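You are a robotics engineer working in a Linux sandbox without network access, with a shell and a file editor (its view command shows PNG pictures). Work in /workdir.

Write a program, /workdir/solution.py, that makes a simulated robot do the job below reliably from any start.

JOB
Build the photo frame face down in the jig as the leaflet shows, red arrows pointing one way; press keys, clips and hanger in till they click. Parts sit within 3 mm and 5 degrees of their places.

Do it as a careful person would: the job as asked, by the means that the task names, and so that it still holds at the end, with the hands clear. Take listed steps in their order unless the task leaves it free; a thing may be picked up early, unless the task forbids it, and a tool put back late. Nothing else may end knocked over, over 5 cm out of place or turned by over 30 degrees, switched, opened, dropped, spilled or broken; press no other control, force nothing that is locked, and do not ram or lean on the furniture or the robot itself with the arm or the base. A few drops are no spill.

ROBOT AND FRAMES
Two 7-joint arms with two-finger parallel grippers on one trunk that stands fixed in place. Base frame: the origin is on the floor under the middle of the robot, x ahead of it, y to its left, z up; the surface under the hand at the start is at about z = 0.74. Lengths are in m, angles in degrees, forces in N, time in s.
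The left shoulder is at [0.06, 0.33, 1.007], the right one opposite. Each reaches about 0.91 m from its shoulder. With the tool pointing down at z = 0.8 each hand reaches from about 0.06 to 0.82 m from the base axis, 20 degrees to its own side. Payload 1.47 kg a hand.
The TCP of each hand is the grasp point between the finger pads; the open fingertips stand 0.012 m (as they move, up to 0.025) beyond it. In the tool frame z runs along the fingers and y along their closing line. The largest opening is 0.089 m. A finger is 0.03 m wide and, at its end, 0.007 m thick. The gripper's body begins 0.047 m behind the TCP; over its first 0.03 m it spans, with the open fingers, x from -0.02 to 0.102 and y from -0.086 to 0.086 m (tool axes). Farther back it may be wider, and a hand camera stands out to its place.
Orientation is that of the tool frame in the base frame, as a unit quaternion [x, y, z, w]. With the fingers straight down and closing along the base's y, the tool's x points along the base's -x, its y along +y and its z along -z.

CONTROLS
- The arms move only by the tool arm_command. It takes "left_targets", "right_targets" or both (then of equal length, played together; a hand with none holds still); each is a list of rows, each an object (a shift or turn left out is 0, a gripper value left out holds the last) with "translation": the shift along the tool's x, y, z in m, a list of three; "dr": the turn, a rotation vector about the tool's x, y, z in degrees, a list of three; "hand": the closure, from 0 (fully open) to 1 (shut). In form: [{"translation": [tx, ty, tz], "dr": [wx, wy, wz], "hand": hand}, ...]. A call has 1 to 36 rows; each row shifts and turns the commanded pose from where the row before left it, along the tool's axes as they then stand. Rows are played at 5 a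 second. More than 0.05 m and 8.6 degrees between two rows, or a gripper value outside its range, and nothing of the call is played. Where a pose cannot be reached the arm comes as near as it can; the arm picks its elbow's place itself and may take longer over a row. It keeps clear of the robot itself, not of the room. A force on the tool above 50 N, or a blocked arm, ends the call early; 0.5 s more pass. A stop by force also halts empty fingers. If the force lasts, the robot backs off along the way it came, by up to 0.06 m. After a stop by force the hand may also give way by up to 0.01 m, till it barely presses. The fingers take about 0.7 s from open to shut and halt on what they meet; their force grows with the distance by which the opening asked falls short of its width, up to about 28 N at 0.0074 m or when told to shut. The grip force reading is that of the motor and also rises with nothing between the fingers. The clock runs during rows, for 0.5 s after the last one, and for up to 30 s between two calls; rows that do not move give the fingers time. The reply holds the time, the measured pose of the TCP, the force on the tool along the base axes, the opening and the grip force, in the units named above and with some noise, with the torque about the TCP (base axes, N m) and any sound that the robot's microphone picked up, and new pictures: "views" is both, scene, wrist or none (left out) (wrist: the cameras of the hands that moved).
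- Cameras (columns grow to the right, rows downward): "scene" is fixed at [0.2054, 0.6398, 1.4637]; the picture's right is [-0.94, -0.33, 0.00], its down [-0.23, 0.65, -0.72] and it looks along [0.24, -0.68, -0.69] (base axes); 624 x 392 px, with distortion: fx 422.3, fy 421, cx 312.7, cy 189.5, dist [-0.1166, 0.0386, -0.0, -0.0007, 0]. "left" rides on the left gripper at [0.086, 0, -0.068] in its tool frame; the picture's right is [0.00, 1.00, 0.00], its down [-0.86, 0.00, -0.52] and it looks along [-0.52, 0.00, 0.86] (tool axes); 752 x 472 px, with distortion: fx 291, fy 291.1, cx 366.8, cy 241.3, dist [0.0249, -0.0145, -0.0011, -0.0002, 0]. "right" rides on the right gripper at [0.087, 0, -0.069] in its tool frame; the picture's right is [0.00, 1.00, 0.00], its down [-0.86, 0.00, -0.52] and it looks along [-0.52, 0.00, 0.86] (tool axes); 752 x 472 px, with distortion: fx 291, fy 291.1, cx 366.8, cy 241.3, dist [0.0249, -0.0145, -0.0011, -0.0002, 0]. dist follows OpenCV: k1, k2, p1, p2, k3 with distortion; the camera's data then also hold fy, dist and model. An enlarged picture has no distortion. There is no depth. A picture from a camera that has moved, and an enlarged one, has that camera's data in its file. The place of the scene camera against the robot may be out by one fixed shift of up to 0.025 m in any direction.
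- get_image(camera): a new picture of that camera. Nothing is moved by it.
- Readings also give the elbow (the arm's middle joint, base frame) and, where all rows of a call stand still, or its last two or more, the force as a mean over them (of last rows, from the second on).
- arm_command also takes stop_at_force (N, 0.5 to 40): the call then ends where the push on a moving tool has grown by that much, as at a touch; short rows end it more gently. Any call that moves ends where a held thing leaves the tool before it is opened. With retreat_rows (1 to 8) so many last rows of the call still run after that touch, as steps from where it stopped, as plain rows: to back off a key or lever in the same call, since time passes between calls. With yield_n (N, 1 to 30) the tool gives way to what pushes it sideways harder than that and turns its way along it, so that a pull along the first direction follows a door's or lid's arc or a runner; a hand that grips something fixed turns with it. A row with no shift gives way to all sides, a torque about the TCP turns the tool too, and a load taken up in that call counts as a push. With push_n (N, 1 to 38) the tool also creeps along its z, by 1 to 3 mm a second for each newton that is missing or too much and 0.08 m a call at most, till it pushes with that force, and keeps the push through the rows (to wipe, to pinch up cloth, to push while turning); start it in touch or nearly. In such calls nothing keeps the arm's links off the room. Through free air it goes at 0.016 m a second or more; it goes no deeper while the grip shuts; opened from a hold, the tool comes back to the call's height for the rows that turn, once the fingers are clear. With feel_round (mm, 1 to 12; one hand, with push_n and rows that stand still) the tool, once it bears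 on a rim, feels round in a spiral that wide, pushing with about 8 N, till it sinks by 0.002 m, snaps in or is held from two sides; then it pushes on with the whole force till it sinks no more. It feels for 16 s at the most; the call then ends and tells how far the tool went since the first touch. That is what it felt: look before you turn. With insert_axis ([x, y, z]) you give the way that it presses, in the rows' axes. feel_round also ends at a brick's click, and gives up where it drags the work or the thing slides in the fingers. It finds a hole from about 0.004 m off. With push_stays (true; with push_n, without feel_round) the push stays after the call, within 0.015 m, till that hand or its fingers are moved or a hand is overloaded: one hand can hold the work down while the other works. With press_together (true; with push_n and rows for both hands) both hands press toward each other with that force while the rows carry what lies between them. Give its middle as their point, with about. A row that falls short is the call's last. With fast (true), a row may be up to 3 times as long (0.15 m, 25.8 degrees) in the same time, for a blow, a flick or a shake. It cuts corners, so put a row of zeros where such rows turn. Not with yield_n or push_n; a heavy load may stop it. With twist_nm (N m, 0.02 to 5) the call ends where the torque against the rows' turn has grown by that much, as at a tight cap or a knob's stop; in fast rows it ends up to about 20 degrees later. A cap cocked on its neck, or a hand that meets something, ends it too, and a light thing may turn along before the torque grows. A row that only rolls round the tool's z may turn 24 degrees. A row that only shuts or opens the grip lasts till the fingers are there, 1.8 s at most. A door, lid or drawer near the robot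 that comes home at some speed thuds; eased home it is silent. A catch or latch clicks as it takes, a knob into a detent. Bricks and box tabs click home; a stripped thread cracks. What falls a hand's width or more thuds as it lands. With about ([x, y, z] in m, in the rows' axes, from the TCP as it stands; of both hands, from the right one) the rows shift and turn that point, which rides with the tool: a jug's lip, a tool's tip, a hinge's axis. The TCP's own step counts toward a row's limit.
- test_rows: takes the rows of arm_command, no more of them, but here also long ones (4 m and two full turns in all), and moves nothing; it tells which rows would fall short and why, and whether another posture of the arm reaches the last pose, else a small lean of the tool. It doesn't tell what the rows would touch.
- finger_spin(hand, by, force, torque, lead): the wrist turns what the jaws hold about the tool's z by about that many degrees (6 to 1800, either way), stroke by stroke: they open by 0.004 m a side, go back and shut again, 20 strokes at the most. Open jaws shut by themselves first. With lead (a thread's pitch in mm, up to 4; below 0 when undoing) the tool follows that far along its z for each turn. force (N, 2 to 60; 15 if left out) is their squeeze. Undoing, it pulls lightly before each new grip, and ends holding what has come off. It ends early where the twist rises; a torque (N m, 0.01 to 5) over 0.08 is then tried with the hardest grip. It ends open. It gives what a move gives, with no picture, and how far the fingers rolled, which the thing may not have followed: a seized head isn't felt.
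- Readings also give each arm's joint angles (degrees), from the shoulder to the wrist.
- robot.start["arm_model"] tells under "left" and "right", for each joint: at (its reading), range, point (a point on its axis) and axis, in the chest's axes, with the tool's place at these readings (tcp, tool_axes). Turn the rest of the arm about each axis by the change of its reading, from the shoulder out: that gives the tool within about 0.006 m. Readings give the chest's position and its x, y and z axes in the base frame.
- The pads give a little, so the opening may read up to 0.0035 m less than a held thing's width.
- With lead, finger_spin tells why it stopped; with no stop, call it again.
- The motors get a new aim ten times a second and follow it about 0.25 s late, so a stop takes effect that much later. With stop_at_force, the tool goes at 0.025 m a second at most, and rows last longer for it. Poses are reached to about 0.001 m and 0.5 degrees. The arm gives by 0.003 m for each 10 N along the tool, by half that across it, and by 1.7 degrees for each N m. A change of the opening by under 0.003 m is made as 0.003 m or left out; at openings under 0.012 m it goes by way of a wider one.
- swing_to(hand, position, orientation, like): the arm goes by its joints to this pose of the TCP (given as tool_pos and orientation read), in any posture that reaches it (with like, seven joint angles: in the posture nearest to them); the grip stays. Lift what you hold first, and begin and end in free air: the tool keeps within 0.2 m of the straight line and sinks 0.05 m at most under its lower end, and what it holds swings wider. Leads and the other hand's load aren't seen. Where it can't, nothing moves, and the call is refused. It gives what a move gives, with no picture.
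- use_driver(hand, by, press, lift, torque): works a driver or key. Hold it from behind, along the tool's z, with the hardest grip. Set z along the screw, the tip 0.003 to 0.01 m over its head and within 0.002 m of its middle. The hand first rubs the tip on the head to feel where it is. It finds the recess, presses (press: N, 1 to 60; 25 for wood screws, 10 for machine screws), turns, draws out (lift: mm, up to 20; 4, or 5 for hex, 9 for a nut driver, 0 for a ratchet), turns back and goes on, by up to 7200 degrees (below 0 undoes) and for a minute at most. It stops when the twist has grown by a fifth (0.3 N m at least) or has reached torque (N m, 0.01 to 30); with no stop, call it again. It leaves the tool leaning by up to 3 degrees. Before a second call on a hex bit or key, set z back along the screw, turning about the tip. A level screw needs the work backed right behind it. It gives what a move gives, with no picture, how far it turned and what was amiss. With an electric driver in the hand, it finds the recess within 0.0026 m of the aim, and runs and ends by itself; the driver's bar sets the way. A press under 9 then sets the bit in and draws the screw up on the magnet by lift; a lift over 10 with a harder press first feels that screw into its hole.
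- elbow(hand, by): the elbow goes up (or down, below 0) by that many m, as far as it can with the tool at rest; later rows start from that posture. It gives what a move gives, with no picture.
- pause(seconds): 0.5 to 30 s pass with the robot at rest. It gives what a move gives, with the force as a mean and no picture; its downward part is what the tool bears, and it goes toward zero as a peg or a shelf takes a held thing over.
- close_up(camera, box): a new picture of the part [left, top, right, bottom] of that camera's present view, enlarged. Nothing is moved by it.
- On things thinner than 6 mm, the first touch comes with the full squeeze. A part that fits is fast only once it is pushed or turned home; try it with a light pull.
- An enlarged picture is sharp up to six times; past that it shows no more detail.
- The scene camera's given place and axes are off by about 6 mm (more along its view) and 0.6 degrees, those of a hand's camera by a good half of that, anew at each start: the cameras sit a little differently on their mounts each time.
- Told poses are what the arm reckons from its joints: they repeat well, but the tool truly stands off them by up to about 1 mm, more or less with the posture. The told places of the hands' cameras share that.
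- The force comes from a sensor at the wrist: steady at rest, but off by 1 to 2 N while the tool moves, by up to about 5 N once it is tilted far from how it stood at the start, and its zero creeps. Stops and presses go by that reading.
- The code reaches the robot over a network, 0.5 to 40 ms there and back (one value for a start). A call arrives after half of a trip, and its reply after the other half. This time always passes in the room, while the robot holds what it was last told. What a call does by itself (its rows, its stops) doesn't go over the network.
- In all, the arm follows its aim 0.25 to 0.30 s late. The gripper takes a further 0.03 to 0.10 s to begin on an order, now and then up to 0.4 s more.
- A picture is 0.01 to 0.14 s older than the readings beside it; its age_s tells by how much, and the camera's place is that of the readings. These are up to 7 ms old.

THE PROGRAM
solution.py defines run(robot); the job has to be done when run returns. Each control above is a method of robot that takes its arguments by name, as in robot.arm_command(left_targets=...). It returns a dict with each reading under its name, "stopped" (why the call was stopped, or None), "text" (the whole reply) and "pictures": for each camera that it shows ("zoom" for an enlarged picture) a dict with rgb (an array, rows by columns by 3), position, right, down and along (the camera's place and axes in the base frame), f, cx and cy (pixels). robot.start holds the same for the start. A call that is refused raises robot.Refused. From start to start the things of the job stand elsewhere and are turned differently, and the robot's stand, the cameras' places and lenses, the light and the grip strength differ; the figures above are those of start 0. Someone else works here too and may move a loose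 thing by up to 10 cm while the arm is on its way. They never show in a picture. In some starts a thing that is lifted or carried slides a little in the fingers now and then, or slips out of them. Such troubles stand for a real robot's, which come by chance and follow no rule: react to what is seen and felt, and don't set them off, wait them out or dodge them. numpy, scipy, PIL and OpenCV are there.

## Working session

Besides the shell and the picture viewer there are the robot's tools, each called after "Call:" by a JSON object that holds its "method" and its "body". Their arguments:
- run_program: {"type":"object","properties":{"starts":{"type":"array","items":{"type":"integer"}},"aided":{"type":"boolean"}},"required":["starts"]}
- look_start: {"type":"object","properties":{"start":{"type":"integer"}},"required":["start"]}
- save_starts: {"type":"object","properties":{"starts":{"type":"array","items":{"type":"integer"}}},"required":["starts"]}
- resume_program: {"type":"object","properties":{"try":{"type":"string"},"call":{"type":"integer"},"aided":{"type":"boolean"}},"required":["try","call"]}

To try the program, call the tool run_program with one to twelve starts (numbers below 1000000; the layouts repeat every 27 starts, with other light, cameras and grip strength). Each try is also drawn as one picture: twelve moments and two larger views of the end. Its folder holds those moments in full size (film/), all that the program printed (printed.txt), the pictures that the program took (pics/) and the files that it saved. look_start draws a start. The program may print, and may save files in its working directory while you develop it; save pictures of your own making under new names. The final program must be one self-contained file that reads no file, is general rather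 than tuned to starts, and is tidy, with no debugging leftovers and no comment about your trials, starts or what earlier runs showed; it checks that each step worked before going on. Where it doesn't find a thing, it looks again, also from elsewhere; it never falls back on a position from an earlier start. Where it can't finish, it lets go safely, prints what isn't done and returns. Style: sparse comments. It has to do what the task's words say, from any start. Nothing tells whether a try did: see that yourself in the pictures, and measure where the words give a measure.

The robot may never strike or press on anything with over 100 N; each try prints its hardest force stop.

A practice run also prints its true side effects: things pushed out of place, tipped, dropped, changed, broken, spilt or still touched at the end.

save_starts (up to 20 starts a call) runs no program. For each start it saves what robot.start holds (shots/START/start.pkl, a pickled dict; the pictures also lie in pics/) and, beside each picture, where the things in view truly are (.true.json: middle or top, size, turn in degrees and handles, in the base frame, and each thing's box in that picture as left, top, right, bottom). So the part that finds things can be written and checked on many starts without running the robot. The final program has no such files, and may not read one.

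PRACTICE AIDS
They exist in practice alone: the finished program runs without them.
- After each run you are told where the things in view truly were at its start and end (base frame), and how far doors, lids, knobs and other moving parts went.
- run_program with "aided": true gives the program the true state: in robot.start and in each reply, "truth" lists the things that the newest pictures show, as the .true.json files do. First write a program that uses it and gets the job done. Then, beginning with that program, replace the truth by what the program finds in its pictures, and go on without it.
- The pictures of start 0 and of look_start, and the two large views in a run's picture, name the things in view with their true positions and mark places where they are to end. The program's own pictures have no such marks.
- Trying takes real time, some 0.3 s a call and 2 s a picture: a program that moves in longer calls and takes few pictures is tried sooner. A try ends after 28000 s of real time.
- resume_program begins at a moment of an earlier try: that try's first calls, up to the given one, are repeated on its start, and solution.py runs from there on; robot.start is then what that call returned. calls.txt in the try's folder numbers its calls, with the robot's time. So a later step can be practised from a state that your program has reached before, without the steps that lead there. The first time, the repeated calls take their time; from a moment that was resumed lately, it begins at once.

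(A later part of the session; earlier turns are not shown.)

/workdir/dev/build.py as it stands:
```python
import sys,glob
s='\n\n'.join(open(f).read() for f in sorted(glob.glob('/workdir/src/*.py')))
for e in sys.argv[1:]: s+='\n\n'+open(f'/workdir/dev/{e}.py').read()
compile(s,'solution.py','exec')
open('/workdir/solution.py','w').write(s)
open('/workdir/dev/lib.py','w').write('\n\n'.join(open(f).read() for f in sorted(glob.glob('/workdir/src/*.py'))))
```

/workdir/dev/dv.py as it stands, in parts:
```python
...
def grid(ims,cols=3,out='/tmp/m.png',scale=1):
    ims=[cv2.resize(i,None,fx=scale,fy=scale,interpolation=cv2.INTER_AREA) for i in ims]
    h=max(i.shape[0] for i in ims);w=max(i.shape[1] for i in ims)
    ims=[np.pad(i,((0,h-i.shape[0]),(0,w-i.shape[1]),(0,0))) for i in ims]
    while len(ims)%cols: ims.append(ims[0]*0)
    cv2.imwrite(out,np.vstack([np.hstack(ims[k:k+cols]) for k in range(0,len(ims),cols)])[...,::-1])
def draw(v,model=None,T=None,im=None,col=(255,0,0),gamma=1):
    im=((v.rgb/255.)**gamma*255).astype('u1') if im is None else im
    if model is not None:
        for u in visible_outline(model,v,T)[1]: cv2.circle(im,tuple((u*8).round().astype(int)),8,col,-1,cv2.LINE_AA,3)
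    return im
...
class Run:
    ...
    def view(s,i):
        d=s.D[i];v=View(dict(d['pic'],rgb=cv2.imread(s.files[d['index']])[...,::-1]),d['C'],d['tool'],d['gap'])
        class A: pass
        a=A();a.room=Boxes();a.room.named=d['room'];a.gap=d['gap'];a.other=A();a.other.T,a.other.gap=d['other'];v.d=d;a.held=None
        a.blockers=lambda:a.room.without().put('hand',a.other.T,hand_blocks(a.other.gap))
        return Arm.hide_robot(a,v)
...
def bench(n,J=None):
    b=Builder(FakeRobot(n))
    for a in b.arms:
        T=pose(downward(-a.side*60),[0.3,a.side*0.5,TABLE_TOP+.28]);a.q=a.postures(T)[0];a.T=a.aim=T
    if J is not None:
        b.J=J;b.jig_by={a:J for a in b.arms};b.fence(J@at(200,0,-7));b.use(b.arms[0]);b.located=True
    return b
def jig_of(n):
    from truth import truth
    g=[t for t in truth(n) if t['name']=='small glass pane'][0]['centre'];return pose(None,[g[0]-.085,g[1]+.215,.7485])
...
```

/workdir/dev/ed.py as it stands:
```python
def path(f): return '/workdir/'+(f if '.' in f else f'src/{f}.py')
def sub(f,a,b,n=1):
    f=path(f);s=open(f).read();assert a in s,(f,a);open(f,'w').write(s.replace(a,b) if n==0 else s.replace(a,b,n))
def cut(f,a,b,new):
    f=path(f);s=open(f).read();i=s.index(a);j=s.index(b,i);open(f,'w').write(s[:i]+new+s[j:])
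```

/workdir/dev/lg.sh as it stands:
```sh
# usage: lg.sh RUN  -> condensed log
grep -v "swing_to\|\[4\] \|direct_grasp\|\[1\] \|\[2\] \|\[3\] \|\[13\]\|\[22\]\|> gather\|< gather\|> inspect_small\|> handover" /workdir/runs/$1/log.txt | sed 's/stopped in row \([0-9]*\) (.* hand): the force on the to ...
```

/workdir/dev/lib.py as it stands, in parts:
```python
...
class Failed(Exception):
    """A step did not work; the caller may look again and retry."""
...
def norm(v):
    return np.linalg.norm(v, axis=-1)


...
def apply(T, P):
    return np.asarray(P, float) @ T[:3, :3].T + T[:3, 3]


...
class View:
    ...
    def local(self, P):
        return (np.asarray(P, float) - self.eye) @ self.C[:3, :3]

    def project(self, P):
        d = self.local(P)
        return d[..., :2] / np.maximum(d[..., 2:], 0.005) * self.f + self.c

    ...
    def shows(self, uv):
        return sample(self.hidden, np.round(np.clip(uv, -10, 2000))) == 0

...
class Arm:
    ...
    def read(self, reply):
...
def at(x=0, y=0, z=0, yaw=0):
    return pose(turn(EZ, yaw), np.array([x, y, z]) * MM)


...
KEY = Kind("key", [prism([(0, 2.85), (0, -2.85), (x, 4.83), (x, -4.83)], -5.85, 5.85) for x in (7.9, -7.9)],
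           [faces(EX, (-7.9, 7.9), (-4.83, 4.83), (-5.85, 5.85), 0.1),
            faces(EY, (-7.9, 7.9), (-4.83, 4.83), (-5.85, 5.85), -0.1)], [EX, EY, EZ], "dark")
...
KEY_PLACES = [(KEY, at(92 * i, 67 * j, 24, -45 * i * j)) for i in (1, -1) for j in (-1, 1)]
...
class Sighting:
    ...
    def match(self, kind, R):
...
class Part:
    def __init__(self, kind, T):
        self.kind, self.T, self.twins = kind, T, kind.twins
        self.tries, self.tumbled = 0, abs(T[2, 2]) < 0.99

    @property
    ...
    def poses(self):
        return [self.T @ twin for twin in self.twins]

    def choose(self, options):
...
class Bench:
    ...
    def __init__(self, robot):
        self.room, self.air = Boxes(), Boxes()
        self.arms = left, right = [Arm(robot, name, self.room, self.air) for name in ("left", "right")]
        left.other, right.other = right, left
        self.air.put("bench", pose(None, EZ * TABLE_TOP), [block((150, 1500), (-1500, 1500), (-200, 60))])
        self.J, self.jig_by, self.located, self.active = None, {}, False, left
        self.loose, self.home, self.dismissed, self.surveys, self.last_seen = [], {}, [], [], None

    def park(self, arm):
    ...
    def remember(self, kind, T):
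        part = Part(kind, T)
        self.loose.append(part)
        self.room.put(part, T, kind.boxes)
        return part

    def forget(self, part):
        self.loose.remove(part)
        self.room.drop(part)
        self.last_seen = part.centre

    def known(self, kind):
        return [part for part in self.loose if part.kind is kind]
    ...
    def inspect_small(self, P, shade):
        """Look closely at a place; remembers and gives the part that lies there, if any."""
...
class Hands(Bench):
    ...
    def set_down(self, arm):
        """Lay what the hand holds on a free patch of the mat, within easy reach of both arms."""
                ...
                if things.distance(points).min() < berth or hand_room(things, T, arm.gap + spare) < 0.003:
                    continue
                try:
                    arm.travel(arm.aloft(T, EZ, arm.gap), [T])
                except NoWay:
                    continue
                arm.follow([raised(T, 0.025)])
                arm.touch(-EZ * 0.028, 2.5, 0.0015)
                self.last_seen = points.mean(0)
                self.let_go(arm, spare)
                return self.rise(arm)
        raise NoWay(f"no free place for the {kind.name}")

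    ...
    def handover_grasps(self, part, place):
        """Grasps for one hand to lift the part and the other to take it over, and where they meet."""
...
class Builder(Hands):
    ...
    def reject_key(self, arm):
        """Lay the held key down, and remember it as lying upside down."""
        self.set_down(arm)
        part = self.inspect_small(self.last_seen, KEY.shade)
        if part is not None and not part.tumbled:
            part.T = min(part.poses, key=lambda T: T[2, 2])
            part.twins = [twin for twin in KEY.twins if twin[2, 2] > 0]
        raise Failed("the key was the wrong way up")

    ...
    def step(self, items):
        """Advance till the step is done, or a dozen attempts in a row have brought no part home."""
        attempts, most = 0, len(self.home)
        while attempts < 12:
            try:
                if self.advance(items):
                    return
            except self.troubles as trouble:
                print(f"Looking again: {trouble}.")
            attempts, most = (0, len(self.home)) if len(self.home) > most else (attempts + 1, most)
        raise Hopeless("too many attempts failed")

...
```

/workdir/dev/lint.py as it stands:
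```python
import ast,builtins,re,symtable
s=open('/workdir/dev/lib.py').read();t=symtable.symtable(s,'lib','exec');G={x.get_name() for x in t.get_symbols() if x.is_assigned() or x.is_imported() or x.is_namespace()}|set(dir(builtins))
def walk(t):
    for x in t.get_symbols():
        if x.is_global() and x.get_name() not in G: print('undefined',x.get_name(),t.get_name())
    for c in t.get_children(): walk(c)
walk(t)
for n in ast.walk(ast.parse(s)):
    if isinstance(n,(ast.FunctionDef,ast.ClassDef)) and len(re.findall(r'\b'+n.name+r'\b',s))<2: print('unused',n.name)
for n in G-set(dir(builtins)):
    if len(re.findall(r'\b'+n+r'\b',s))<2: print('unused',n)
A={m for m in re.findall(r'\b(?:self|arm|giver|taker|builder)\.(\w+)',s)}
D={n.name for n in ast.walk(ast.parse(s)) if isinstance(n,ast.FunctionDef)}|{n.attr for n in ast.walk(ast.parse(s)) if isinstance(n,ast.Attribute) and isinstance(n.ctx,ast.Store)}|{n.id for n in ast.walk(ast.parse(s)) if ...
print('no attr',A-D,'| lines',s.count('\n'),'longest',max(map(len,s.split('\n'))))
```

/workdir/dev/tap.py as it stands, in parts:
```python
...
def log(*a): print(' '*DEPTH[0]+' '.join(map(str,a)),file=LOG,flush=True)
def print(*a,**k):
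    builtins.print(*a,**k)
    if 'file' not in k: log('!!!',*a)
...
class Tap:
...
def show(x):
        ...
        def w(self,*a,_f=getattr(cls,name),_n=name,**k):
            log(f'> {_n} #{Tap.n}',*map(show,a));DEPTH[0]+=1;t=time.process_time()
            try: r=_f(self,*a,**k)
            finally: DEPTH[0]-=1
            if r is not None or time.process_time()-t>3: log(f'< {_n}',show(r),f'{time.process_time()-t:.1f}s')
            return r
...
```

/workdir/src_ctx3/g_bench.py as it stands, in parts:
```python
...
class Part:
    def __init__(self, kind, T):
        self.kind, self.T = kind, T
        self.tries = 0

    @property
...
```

```bash
cd /workdir && bash dev/lg.sh 048_start272 | awk '/handover_grasps None 8.2s/{f=1} /plan_pinch/{f=0} f' | grep -v '\[3.5\]\|\[12\]\| marks ' | cut -c1-175 | head -150; cat > dev/t2.py <<'EOF'
import sys;sys.path.insert(0,'/workdir/dev')
from dv import *
r=Run('048_start274');J=r.extra;P=apply(J,[.092,-.067,.03])
for i in range(len(r.D)-1,0,-1):
    v=r.view(i);uv=v.project(P)
    if v.local(P)[2]>0 and (uv>25).all() and (uv<[727,447]).all() and v.shows(uv): print(i,len(r.D),uv);grid([draw(v)],1);break
EOF
python3 dev/t2.py
```

```text
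< handover_grasps None 8.2s
> pick #517 <key [-179. 441. -2.] up [-0. -1. -0.01] > <G left w15.8 1.43 z[0. 0.94 0.35] in[6. 0. 23.8]>
 fit84 key [v91 v92] 0.97 [0.27 -0.1 0. ] [-0.37 -0.05 -0.04] 
 shut 0.016 [0.8 -0.5 0.1]
> set_down #537 left
 # 540 l [2.5] [400.5 52.4 781.5] [0.2, -0.2, -0.5] 0.016 STOP19
< inspect_small <key [-45. 144. 6.] up [-0.01 -1. -0.02] > 1.8s
< handover_grasps [<G left w15.8 0.76 z[0. 1. -0.02] in[18. 0. 20.63]> <G right w15.8 1.49 z[0. 0. -1.] in[6. 0. 26.34]> T[480. -86. 845.]] 0.7s
> pick #556 <key [-45. 144. 6.] up [0.01 -1. 0.02] > <G left w15.8 0.76 z[0. 1. -0.02] in[18. 0. 20.63]>
 fit85 key [v96 v97] 0.99 [0.04 -0.04 0.42] [-1.5 0.14 -0.21] 
 shut 0.016 [0.5 -0.2 -0.6]
> hand_over #573 <G left w15.8 0.76 z[0. 1. -0.02] in[18. 0. 20.63]> <G right w15.8 1.49 z[0. 0. -1.] in[6. 0. 26.34]> T[480. -86. 845.]
 # 574 l [] [406.8 35. 848.5] [0.1, -0.5, -0.2] 0.0 stopped in row 5 (left hand): the held thing left the tool
!!! Looking again: the key slipped out.
 < inspect_small <key [-45. 178. 6.] up [0. -1. 0.01] > 1.4s
< handover_grasps [<G left w15.8 0.77 z[0. 1. -0.01] in[18. 0. 20.13]> <G right w15.8 1.49 z[0. 0. -1.] in[6. 0. 26.34]> T[480. -86. 846.]] 0.6s
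> pick #600 <key [-45. 178. 6.] up [0. -1. 0.01] > <G left w15.8 0.77 z[0. 1. -0.01] in[18. 0. 20.13]>
 fit86 key [v105 v106] 0.93 [0.13 -0.24 0.37] [2. -0.29 -0.07] 
 shut 0.016 [0.2 -0.1 -0.3]
> hand_over #617 <G left w15.8 0.77 z[0. 1. -0.01] in[18. 0. 20.13]> <G right w15.8 1.49 z[0. 0. -1.] in[6. 0. 26.34]> T[480. -86. 846.]
 fit87 key [v107 v108] 0.98 [-0.76 -0.44 -0.57] [-0.45 1.8 0.08] 
 shut 0.016 [-1.6 -0.4 -1. ]
> put_small #638 right T[-92. 67. 24.]
 fit95 key [v111] 0.76 [0.18 -0.04 -0.03] [-0.02 -0.07 -0.24] 
 wiggle [1.2 0.6 -0.2] [-0.3 -0.6 -1. ]
 wiggle [-0.3 0.2 -0.1] [0.1 -0.5 -0.6]
 pecks key right 2 [0.2 0.3 10.4] [1.3 0.5 10.4]
 > set_down #665 right
 # 668 r [2.5] [406.2 59.1 780.6] [-0.2, -0.3, -0.8] 0.016 STOP19
 < inspect_small <key [-45. 141. 6.] up [-0.01 -0. 1. ] > 1.7s
!!! Looking again: the key was the wrong way up.
> locate #682
< locate None 4.1s
< handover_grasps [<G left w9.7 0.81 z[0.01 0. 1. ] in[5. 0. 27.94]> <G right w15.8 1.83 z[0. 0. -1.] in[6. 0. 24.54]> T[480. -82. 923.]] 0.7s
> pick #706 <key [-46. 141. 6.] up [-0.01 0. -1. ] > <G left w9.7 0.81 z[0.01 0. 1. ] in[5. 0. 27.94]>
 fit96 key [v120 v121] 0.92 [0.38 -0.38 0.68] [-2. -0.4 0.03] 
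 shut 0.0 [0.1 0.5 4.7]
!!! Looking again: the fingers did not close on the key.
< inspect_small <key [-48. 140. 6.] up [-0.01 0.01 1. ] > 1.7s
> pick #734 <key [-48. 140. 6.] up [0.01 -0.01 1. ] > <G left w9.7 1.80 z[0. 0. -1.] in[5. 0. 24.99]>
 fit104 key [v125 v126] 0.94 [0.15 -0.08 -0.31] [0.52 0.18 -0.21] 
 shut 0.01 [0.1 -0.3 -0.2]
> put_small #751 left T[-92. 67. 24.]
 fit112 key [v129] 0.79 [0.25 0.14 0.02] [-0.68 0.5 -0.79] 
 pecks key left 1 [-0. -0.6 6.7]
 # 764 l [8] [351.2 -19. 803. ] [-0.4, -0.1, 10.2] 0.01 
< put_small True 0.5s
heights left [0.1] lean 0
> draw_key #783 T[-92. 67. 24.]
 shut 0.03 [-0.1 -1. -0.7]
 shut 0.01 [-0.1 -0.3 -0.2]
 # 819 r [10] [353.7 -101.9 799.5] [-0.9, -0.9, 1.1] 0.03 STOP23
 > set_down #824 left
 # 828 l [2.5] [389.6 57.6 780.2] [-0.1, -0.3, -0.4] 0.01 STOP18
 < inspect_small <key [-75. 140. 6.] up [-0. 0. 1.] > 1.8s
!!! Looking again: the key was the wrong way up.
< handover_grasps [<G left w9.7 1.54 z[-0. 0. 1.] in[5. 0. 26.16]> <G right w15.8 1.49 z[0. 0. -1.] in[6. 0. 26.34]> T[480. -80. 923.]] 0.6s
> pick #842 <key [-75. 140. 6.] up [0. 0. -1.] > <G left w9.7 1.54 z[-0. 0. 1.] in[5. 0. 26.16]>
 fit127 key [v137 v138] 0.93 [-0.09 -0.17 -0.14] [-0.27 0.45 -0.02] 
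 shut 0.01 [-0.1 -0.7 -0.1]
> hand_over #860 <G left w9.7 1.54 z[-0. 0. 1.] in[5. 0. 26.16]> <G right w15.8 1.49 z[0. 0. -1.] in[6. 0. 26.34]> T[480. -80. 923.]
!!! Looking again: left arm finds no way to [0.48 -0.05 0.92].
> set_down #865 left
 # 868 l [2.5] [378.1 57.1 781.3] [0.0, -0.3, 0.3] 0.01 STOP18
< inspect_small <key [-73. 140. 6.] up [0. 0. 1.] > 1.6s
> pick #881 <key [-73. 140. 6.] up [-0. -0. 1.] > <G left w9.7 1.81 z[0. 0. -1.] in[5. 0. 24.99]>
 fit135 key [v142 v143] 0.92 [0.22 -0.44 -0.18] [-0.42 -0.74 0.25] 
 shut 0.01 [0. -0.3 0.1]
> put_small #898 left T[-92. 67. 24.]
 fit150 key [v146] 0.77 [0.08 -0.02 0.02] [0.07 0.95 -0.21] 
 wiggle [0.9 -1.5 -0.1] [0.1 -0.4 0.8]
 wiggle [1.3 -1.5 0.3] [-0.2 -0.2 0.5]
 pecks key left 2 [0.6 -1.1 11.3] [-0.5 0.4 11. ]
 > set_down #922 left
 # 925 l [2.5] [367.1 57.3 780.1] [0.2, -0.1, 0.3] 0.01 STOP19
 < inspect_small <key [-75. 139. 6.] up [-0. -0. 1.] > 1.7s
!!! Looking again: the key was the wrong way up.
> locate #939
< locate None 4.3s
< handover_grasps [<G left w15.8 0.76 z[0. -0. 1.] in[6. 0. 28.13]> <G right w15.8 1.83 z[0. 0. -1.] in[6. 0. 24.54]> T[480. -82. 923.]] 0.7s
> pick #964 <key [-75. 139. 6.] up [-0. 0. -1.] > <G left w15.8 0.76 z[0. -0. 1.] in[6. 0. 28.13]>
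 fit151 key [v155 v156] 0.91 [-0.2 -0.52 0.08] [-0.93 -0.04 -0.18] 
 shut 0.0 [-0.3 0.2 4. ]
!!! Looking again: the fingers did not close on the key.
< inspect_small <key [-74. 138. 6.] up [0.01 -0. 1. ] > 1.6s
> pick #992 <key [-74. 138. 6.] up [0.01 -0. 1. ] > <G left w15.8 1.80 z[0. 0. -1.] in[6. 0. 25.14]>
 fit159 key [v160 v161] 1.00 [0.03 0.39 0.34] [0.61 -0.56 0.42] 
 shut 0.016 [-0.1 -0.3 0. ]
> put_small #1009 left T[-92. 67. 24.]
 fit167 key [v164] 0.78 [-0.06 -0.03 0.01] [0.09 -1.15 0.04] 
 wiggle [0.2 0.3 -2.8] [0.3 -0.5 0.1]
 pecks key left 1 [-0. -0.6 11.8]
 # 1025 l [8] [350.3 -11.7 803.1] [0.6, -0.2, 7.5] 0.016 
< put_small True 0.5s
heights left [0.] lean 0
> draw_key #1046 T[-92. 67. 24.]
 shut 0.03 [-1.2 -0.6 -1.8]
 shut 0.01 [-0.1 -0.1 -0.5]
 # 1077 r [10] [353.8 -102.6 798.7] [-1.4, -0.2, -0.8] 0.03 STOP23
 > set_down #1082 left
 # 1086 l [2.5] [391. 58. 779.8] [0.2, -0.4, -0.4] 0.01 STOP19
 < inspect_small <key [-75. 140. 6.] up [-0. -0. 1.] > 1.7s
!!! Looking again: the key was the wrong way up.
< handover_grasps [<G left w9.7 1.03 z[0. 0. 1.] in[5. 0. 26.17]> <G right w15.8 1.49 z[0. 0. -1.] in[6. 0. 26.34]> T[480. -81. 923.]] 6.4s
> pick #1100 <key [-75. 140. 6.] up [-0. 0. -1.] > <G left w9.7 1.03 z[0. 0. 1.] in[5. 0. 26.17]>
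 fit182 key [v172 v173] 0.90 [-0.14 -0.07 -0.52] [-0.61 0.61 0.05] 
 shut 0.01 [0. -0.2 -0.2]
> hand_over #1118 <G left w9.7 1.03 z[0. 0. 1.] in[5. 0. 26.17]> <G right w15.8 1.49 z[0. 0. -1.] in[6. 0. 26.34]> T[480. -81. 923.]
 fit190 key [v174 v175] 0.98 [-1.43 0.73 -0.06] [0.18 0.99 0.24] 
 shut 0.016 [-1.8 -0.4 -1.6]
> put_small #1139 right T[-92. 67. 24.]
 fit198 key [v178] 0.86 [0.4 0.02 -0.01] [-0.19 -1.88 -0.21] 
 pecks key right 1 [0. 0. 5.1]
 # 1153 r [8] [348.4 -10.1 802.4] [-3.0, -2.0, 10.8] 0.016 
< put_small True 0.5s
heights right [0.99] lean 0
> press_key #1177 T[-92. 67. 24.]
 push True [-1.7, -0.1, 14.5] [-0.3 -0.8 -1.4] [-1.4 -0.6 2. ]
> press_key #1185 T[-92. -67. 24.]
 push True [-5.0, -3.0, 17.3] [-0.2 0.4 -1.2] [-0.8 -0.2 1.6]
> press_key #1195 T[92. 67. 24.]
 push True [-1.0, -0.2, 14.7] [-0.3 -0.4 -1.5] [-1.6 -0.5 3. ]
> press_key #1203 T[92. -67. 24.]
 push True [-0.8, 0.1, 13.9] [-0.6 -0.8 -1.3] [-1. 0.1 1.4]
> put_sheet #1210 <glass [84. -214. 26.] up [-0.01 -0.01 1. ] > T[0. 0. 22.]
149 186 [567.43 267.06]
```

View /tmp/m.png

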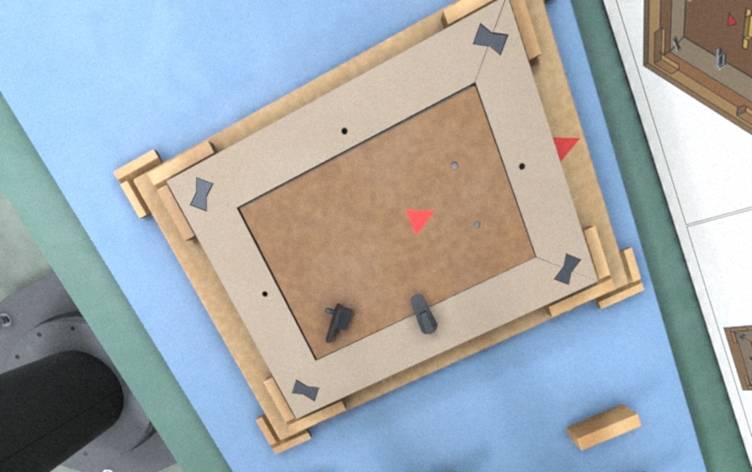

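```bash
cd /workdir; grep -h "Looking again" runs/0{29,30,32,38,46,48}_*/printed.txt | sed 's/\[.*\]//' | sort | uniq -c | sort -rn | head -30; python3 - <<'EOF'
import glob,re
from collections import defaultdict
S=defaultdict(list)
for f in sorted(glob.glob('/workdir/runs/0[2-4][0-9]_start*/log.txt')):
    if int(f.split('/')[-2][:3])<28: continue
    L=open(f).read().split('\n')
    for i,l in enumerate(L):
        m=re.match(r'> pick #\d+ <key .*up \[([^\]]*)\].*<G (\w+) w([\d.]+) ([-\d.]+) z\[([^\]]*)\] in\[([^\]]*)\]',l)
        if not m: continue
        up=[float(x) for x in m[1].split()];z=[float(x) for x in m[5].split()];inn=[float(x) for x in m[6].split()]
        nxt=next((x for x in L[i+1:] if x.startswith('>') or x.startswith('!!!')),'')
        ok=not nxt.startswith('!!!')
        if up[2]<-.9: S[(m[3],round(inn[2]*2)/2,round(z[2],1))].append('.' if ok else nxt[19:40])
for k in sorted(S): print(k,S[k])
EOF
grep -B3 -A1 "finds no way" runs/0{29,30,32,38,46,48}_*/log.txt | grep -v "^--" | grep "> \|no way" | cut -c1-220
```

```text
     45 Looking again: the key was the wrong way up.
     22 Looking again: the clip slipped out.
     16 Looking again: the fingers met something on their way.
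     11 Looking again: the fingers did not close on the key.
     11 Looking again: the clip is not where it was.
     11 Looking again: no way to take the clip.
     10 Looking again: no way to take the long rail.
      9 Looking again: no way to take the back.
      8 Looking again: the short rail slipped out.
      8 Looking again: the long rail slipped out.
      5 Looking again: the key slipped out.
      5 Looking again: the key does not go in.
      5 Looking again: the fingers did not close on the clip.
      4 Looking again: the clip does not go in.
      3 Looking again: the work in the jig does not look as it should.
      3 Looking again: the short rail is not where it was.
      2 Looking again: the short rail does not go in.
      2 Looking again: the hanger slipped out.
      2 Looking again: the hanger is not where it was.
      2 Looking again: the fingers did not close on the short rail.
      2 Looking again: the clip has slid in the fingers.
      2 Looking again: left arm finds no way to .
      1 Looking again: the long rail is not where it was.
      1 Looking again: the long rail has slid in the fingers.
      1 Looking again: the long rail does not go in.
      1 Looking again: the key is not seen in the left hand.
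      1 Looking again: the hanger has slid in the fingers.
      1 Looking again: the hanger does not go in.
      1 Looking again: the fingers did not close on the hanger.
      1 Looking again: the clip was stuck.
('15.8', 26.5, 1.0) ['.', 'the fingers did not c', '.', '.', '.', '.', '.']
('15.8', 27.0, 0.9) ['.', '.']
('15.8', 27.0, 1.0) ['.', 'the fingers did not c']
('15.8', 28.0, 1.0) ['the fingers did not c']
('9.7', 25.5, 1.0) ['.', '.', '.']
('9.7', 26.0, 1.0) ['.', '.', '.', '.', '.', '.', '.', '.', '.', '.', '.', '.', '.', '.', '.', '.', '.', '.', '.', '.', '.', '.', '.', '.', '.', '.', '.', '.', '.', '.', '.', '.', '.', '.', '.', '.', '.', '.', '.']
('9.7', 28.0, 1.0) ['the fingers did not c']
runs/048_start272/log.txt-> hand_over #860 <G left w9.7 1.54 z[-0.  0.  1.] in[ 5.    0.   26.16]> <G right w15.8 1.49 z[ 0.  0. -1.] in[ 6.    0.   26.34]> T[480. -80. 923.]
runs/048_start272/log.txt:!!! Looking again: left arm finds no way to [ 0.48 -0.05  0.92].
runs/048_start272/log.txt-> set_down #865 left
runs/048_start279/log.txt-> put_small #1026 left T[86. -0. 30.]
runs/048_start279/log.txt:!!! Looking again: left arm finds no way to [ 0.68 -0.08  0.84].
runs/048_start279/log.txt-> set_down #1031 left
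```

```bash
cd /workdir/dev && cat > t2.py <<'EOF'
from ed import *
sub('g_bench','''        self.loose, self.home, self.dismissed, self.surveys, self.last_seen = [], {}, [], [], None
''','''        self.loose, self.home, self.dismissed, self.surveys = [], {}, [], []
        self.last_seen = self.inverted_key = None
''')
sub('g_bench','''        part = Part(kind, T)
        self.loose.append(part)
''','''        part = Part(kind, T)
        if kind is KEY and self.inverted_key is not None and not part.tumbled:
            if norm(part.centre - self.inverted_key) < 0.012:
                part.invert()
        self.loose.append(part)
''')
sub('g_bench','''        self.last_seen = part.centre
''','''        self.last_seen = part.centre
        self.inverted_key = part.centre if part.inverted else None
''')
sub('g_bench','''        self.kind, self.T, self.twins = kind, T, kind.twins
        self.tries, self.tumbled = 0, abs(T[2, 2]) < 0.99
''','''        self.kind, self.T = kind, T
        self.tries, self.tumbled, self.inverted = 0, abs(T[2, 2]) < 0.99, False
''')
sub('g_bench','''        return [self.T @ twin for twin in self.twins]
''','''        return [self.T @ twin for twin in self.kind.twins if twin[2, 2] > 0 or not self.inverted]

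    def invert(self):
        """Take a key to lie upside down, which does not show."""
        self.T, self.inverted = min(self.poses, key=lambda T: T[2, 2]), True
''')
sub('h_hands','''                self.last_seen = points.mean(0)
''','''                self.last_seen = points.mean(0)
                self.inverted_key = self.last_seen if kind is KEY and G[2, 2] > 0.7 else None
''')
cut('i_build','''        self.set_down(arm)
        part = self.inspect_small(self.last_seen, KEY.shade)''','''        raise Failed("the key was the wrong''','''        self.set_down(arm)
        self.inverted_key = self.last_seen
        self.inspect_small(self.last_seen, KEY.shade)
''')
sub('i_build','''or a dozen attempts in a row''','''or twenty attempts in a row''')
sub('i_build','attempts < 12','attempts < 20')
EOF
python3 t2.py; cd ..; grep -n "twins" src/*.py dev/tap.py; python3 dev/build.py && python3 dev/lint.py; bash dev/lg.sh 048_start277 | grep -B12 -A8 "has slid" | cut -c1-170;  bash dev/lg.sh 048_start272 | grep -B12 -A8 "has slid" | cut -c1-170
```

```text
src/d_parts.py:60:    """A kind of part; twins are the turns that leave it looking the same; passing, the grips to give and take it."""
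src/d_parts.py:62:    def __init__(self, name, pieces, grips=(), twins=(), shade=None, edges=None, boxes=None):
src/d_parts.py:69:        self.twins = [np.eye(4)] + [pose(turn(axis, 180)) for axis in twins]
src/d_parts.py:98:    kind = Kind(name, [block((-76, 76), (-51, 51), (0, thickness))], twins=[EZ] if arrow is None else [],
src/f_find.py:240:            if any(angle(T @ twin, other) < 20 for twin in kind.twins for other in tried):
src/g_bench.py:18:        return [self.T @ twin for twin in self.kind.twins if twin[2, 2] > 0 or not self.inverted]
src/i_build.py:298:                for arm, twin in itertools.product(self.arms, kind.twins) if room > 0.0012 else ():
unused run
unused run
no attr set() | lines 2642 longest 120
 fit219 clip [v162 v163] 0.90 [-0.62 0.03 -0.39] [-0.82 0.15 0.04] 
 # 1153 r [3.5] [750.1 -332.1 775.1] [-1.5, -1.1, -0.9] 0.008 
 shut 0.0032 [-1.4 -1. -1.2]
 # 1157 r [12] [751.1 -332.4 783. ] [-1.2, -1.4, -0.8] 0.0032 
> hand_over #1158 <G right w3.4 0.50 z[0.96 0. 0.27] in[18.13 0. 20.91]> <G left w4.9 1.48 z[0. -0.17 -0.98] in[5.07 0. 29.45]> T[600. 15. 849.]
 fit227 clip [v164 v165] 0.84 [0.19 -0.24 0.09] [-0.37 -1.38 1.34] 
 # 1171 l [3.5] [604.6 37.9 867.3] [-0.4, 0.3, 0.8] 0.01 
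 shut 0.0048 [-0.3 0.3 0.7]
> put_small #1176 left T[86. -0. 30.]
 fit228 marks [v166 v167] 1.00 [-0.09 -1.17 0.21] [-0. -0.02 0.18] 
 fit235 clip [v168] 0.58 [0.33 0.06 0.03] [-0.06 -0.41 -0.17] 
 fit237 clip [v168] 0.78 [-0.05 -0.01 -0.05] [-0.04 1.06 -0.32] 
!!! Looking again: the clip has slid in the fingers.
> set_down #1187 left
 # 1191 l [2.5] [510.5 192.7 788.4] [-0.2, 0.2, 1.0] 0.0048 STOP19
< inspect_small <clip [-146. 175. 6.] up [-0.01 -0.34 0.94] > 16.1s
> pick #1205 <clip [-146. 175. 6.] up [-0.01 -0.34 0.94] > <G left w4.9 1.47 z[0. -0.17 -0.98] in[5.07 0. 29.45]>
 fit238 clip [v172 v173] 0.86 [-1.75 -0.08 1.63] [-0.33 -1.43 -0.92] 
 # 1219 l [3.5] [493.7 193.7 786.4] [-0.4, 0.1, -0.4] 0.0104 
 shut 0.0048 [-0.8 0.8 -0.3]
 # 1223 l [12] [493.7 193.2 794.1] [-0.5, 0.5, -0.4] 0.0048 
 # 1519 l [30] [446.3 -135.4 804.7] [-0.3, 3.3, 32.1] 0.0048 heard: snap
 push True [-0.3, 3.3, 32.1] [-0.5 0.5 -1.5] [0.6 -0.4 0.2]
< put_small True 0.3s
> pick #1523 <clip [-188. 49. -4.] up [-0.67 -0.17 0.72] > <G right w13.9 0.31 z[0. 0. -1.] in[-14. -2.02 29.56]>
 fit249 clip [v219 v220] 0.60 [-1.83 -0.35 -1.38] [0.41 -0.42 -0.45] 
 # 1536 r [3.5] [265. -33.2 775.1] [-1.0, -0.5, -1.1] 0.0188 
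 shut 0.014 [-1.1 -0.6 -1.3]
 # 1540 r [12] [265.6 -32. 783. ] [-1.0, -0.5, -1.4] 0.014 
> put_small #1541 right T[0. 61. 30.]
 fit257 marks [v221 v222] 0.98 [-1.08 -0.42 -0.35] [-0. 0.01 0.28] 
 fit264 clip [v223] 0.32 [0.2 -0.22 -0.04] [-0.38 0.32 0.55] 
 fit266 clip [v223] 0.67 [-0.15 -0.25 -0.01] [-0.4 1.03 0.8 ] 
!!! Looking again: the clip has slid in the fingers.
> set_down #1548 right
 # 1551 r [2.5] [376.7 71.1 786.5] [-0.8, -0.5, -1.1] 0.014 STOP18
< inspect_small <clip [-59. 128. 4.] up [-0.96 -0.08 -0.27] > 1.5s
< handover_grasps [<G left w3.4 0.63 z[0.96 0. 0.28] in[18.12 0. 21.52]> <G right w4.9 2.00 z[0. 0. -1.] in[8. 0. 27.41]> T[472. -80. 848.]] 0.2s
> pick #1565 <clip [-59. 128. 4.] up [-0.96 -0.08 -0.27] > <G left w3.4 0.63 z[0.96 0. 0.28] in[18.12 0. 21.52]>
 fit269 clip [v227 v228] 0.97 [-0.22 0.54 -0.33] [0.91 0.54 -0.01] 
 # 1577 l [3.5] [377.3 62. 776.3] [0.9, -0.9, -0.4] 0.0096 
 shut 0.0032 [0.9 -0.8 -0.6]
```

```bash
cd /workdir && python3 dev/build.py tap; python3 - <<'EOF'
import sys;sys.path.insert(0,'/workdir/dev')
from dv import *
J=jig_of(2);b=bench(2,J);T=J@at(-75,140,6,30)
b.inverted_key=T[:3,3]+[.003,0,0];p=b.remember(KEY,T);print(p.inverted,[t[2,2] for t in p.poses],bool(b.handover_grasps(p,KEY_PLACES[3][1])))
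b.forget(p);print(b.inverted_key);p=b.remember(KEY,J@at(-75,200,6,30));print(p.inverted,len(p.poses));b.forget(p);print(b.inverted_key)
EOF
```

```text
True [np.float64(-1.0), np.float64(-1.0)] False
[0.37 0.06 0.75]
False 4
None
```

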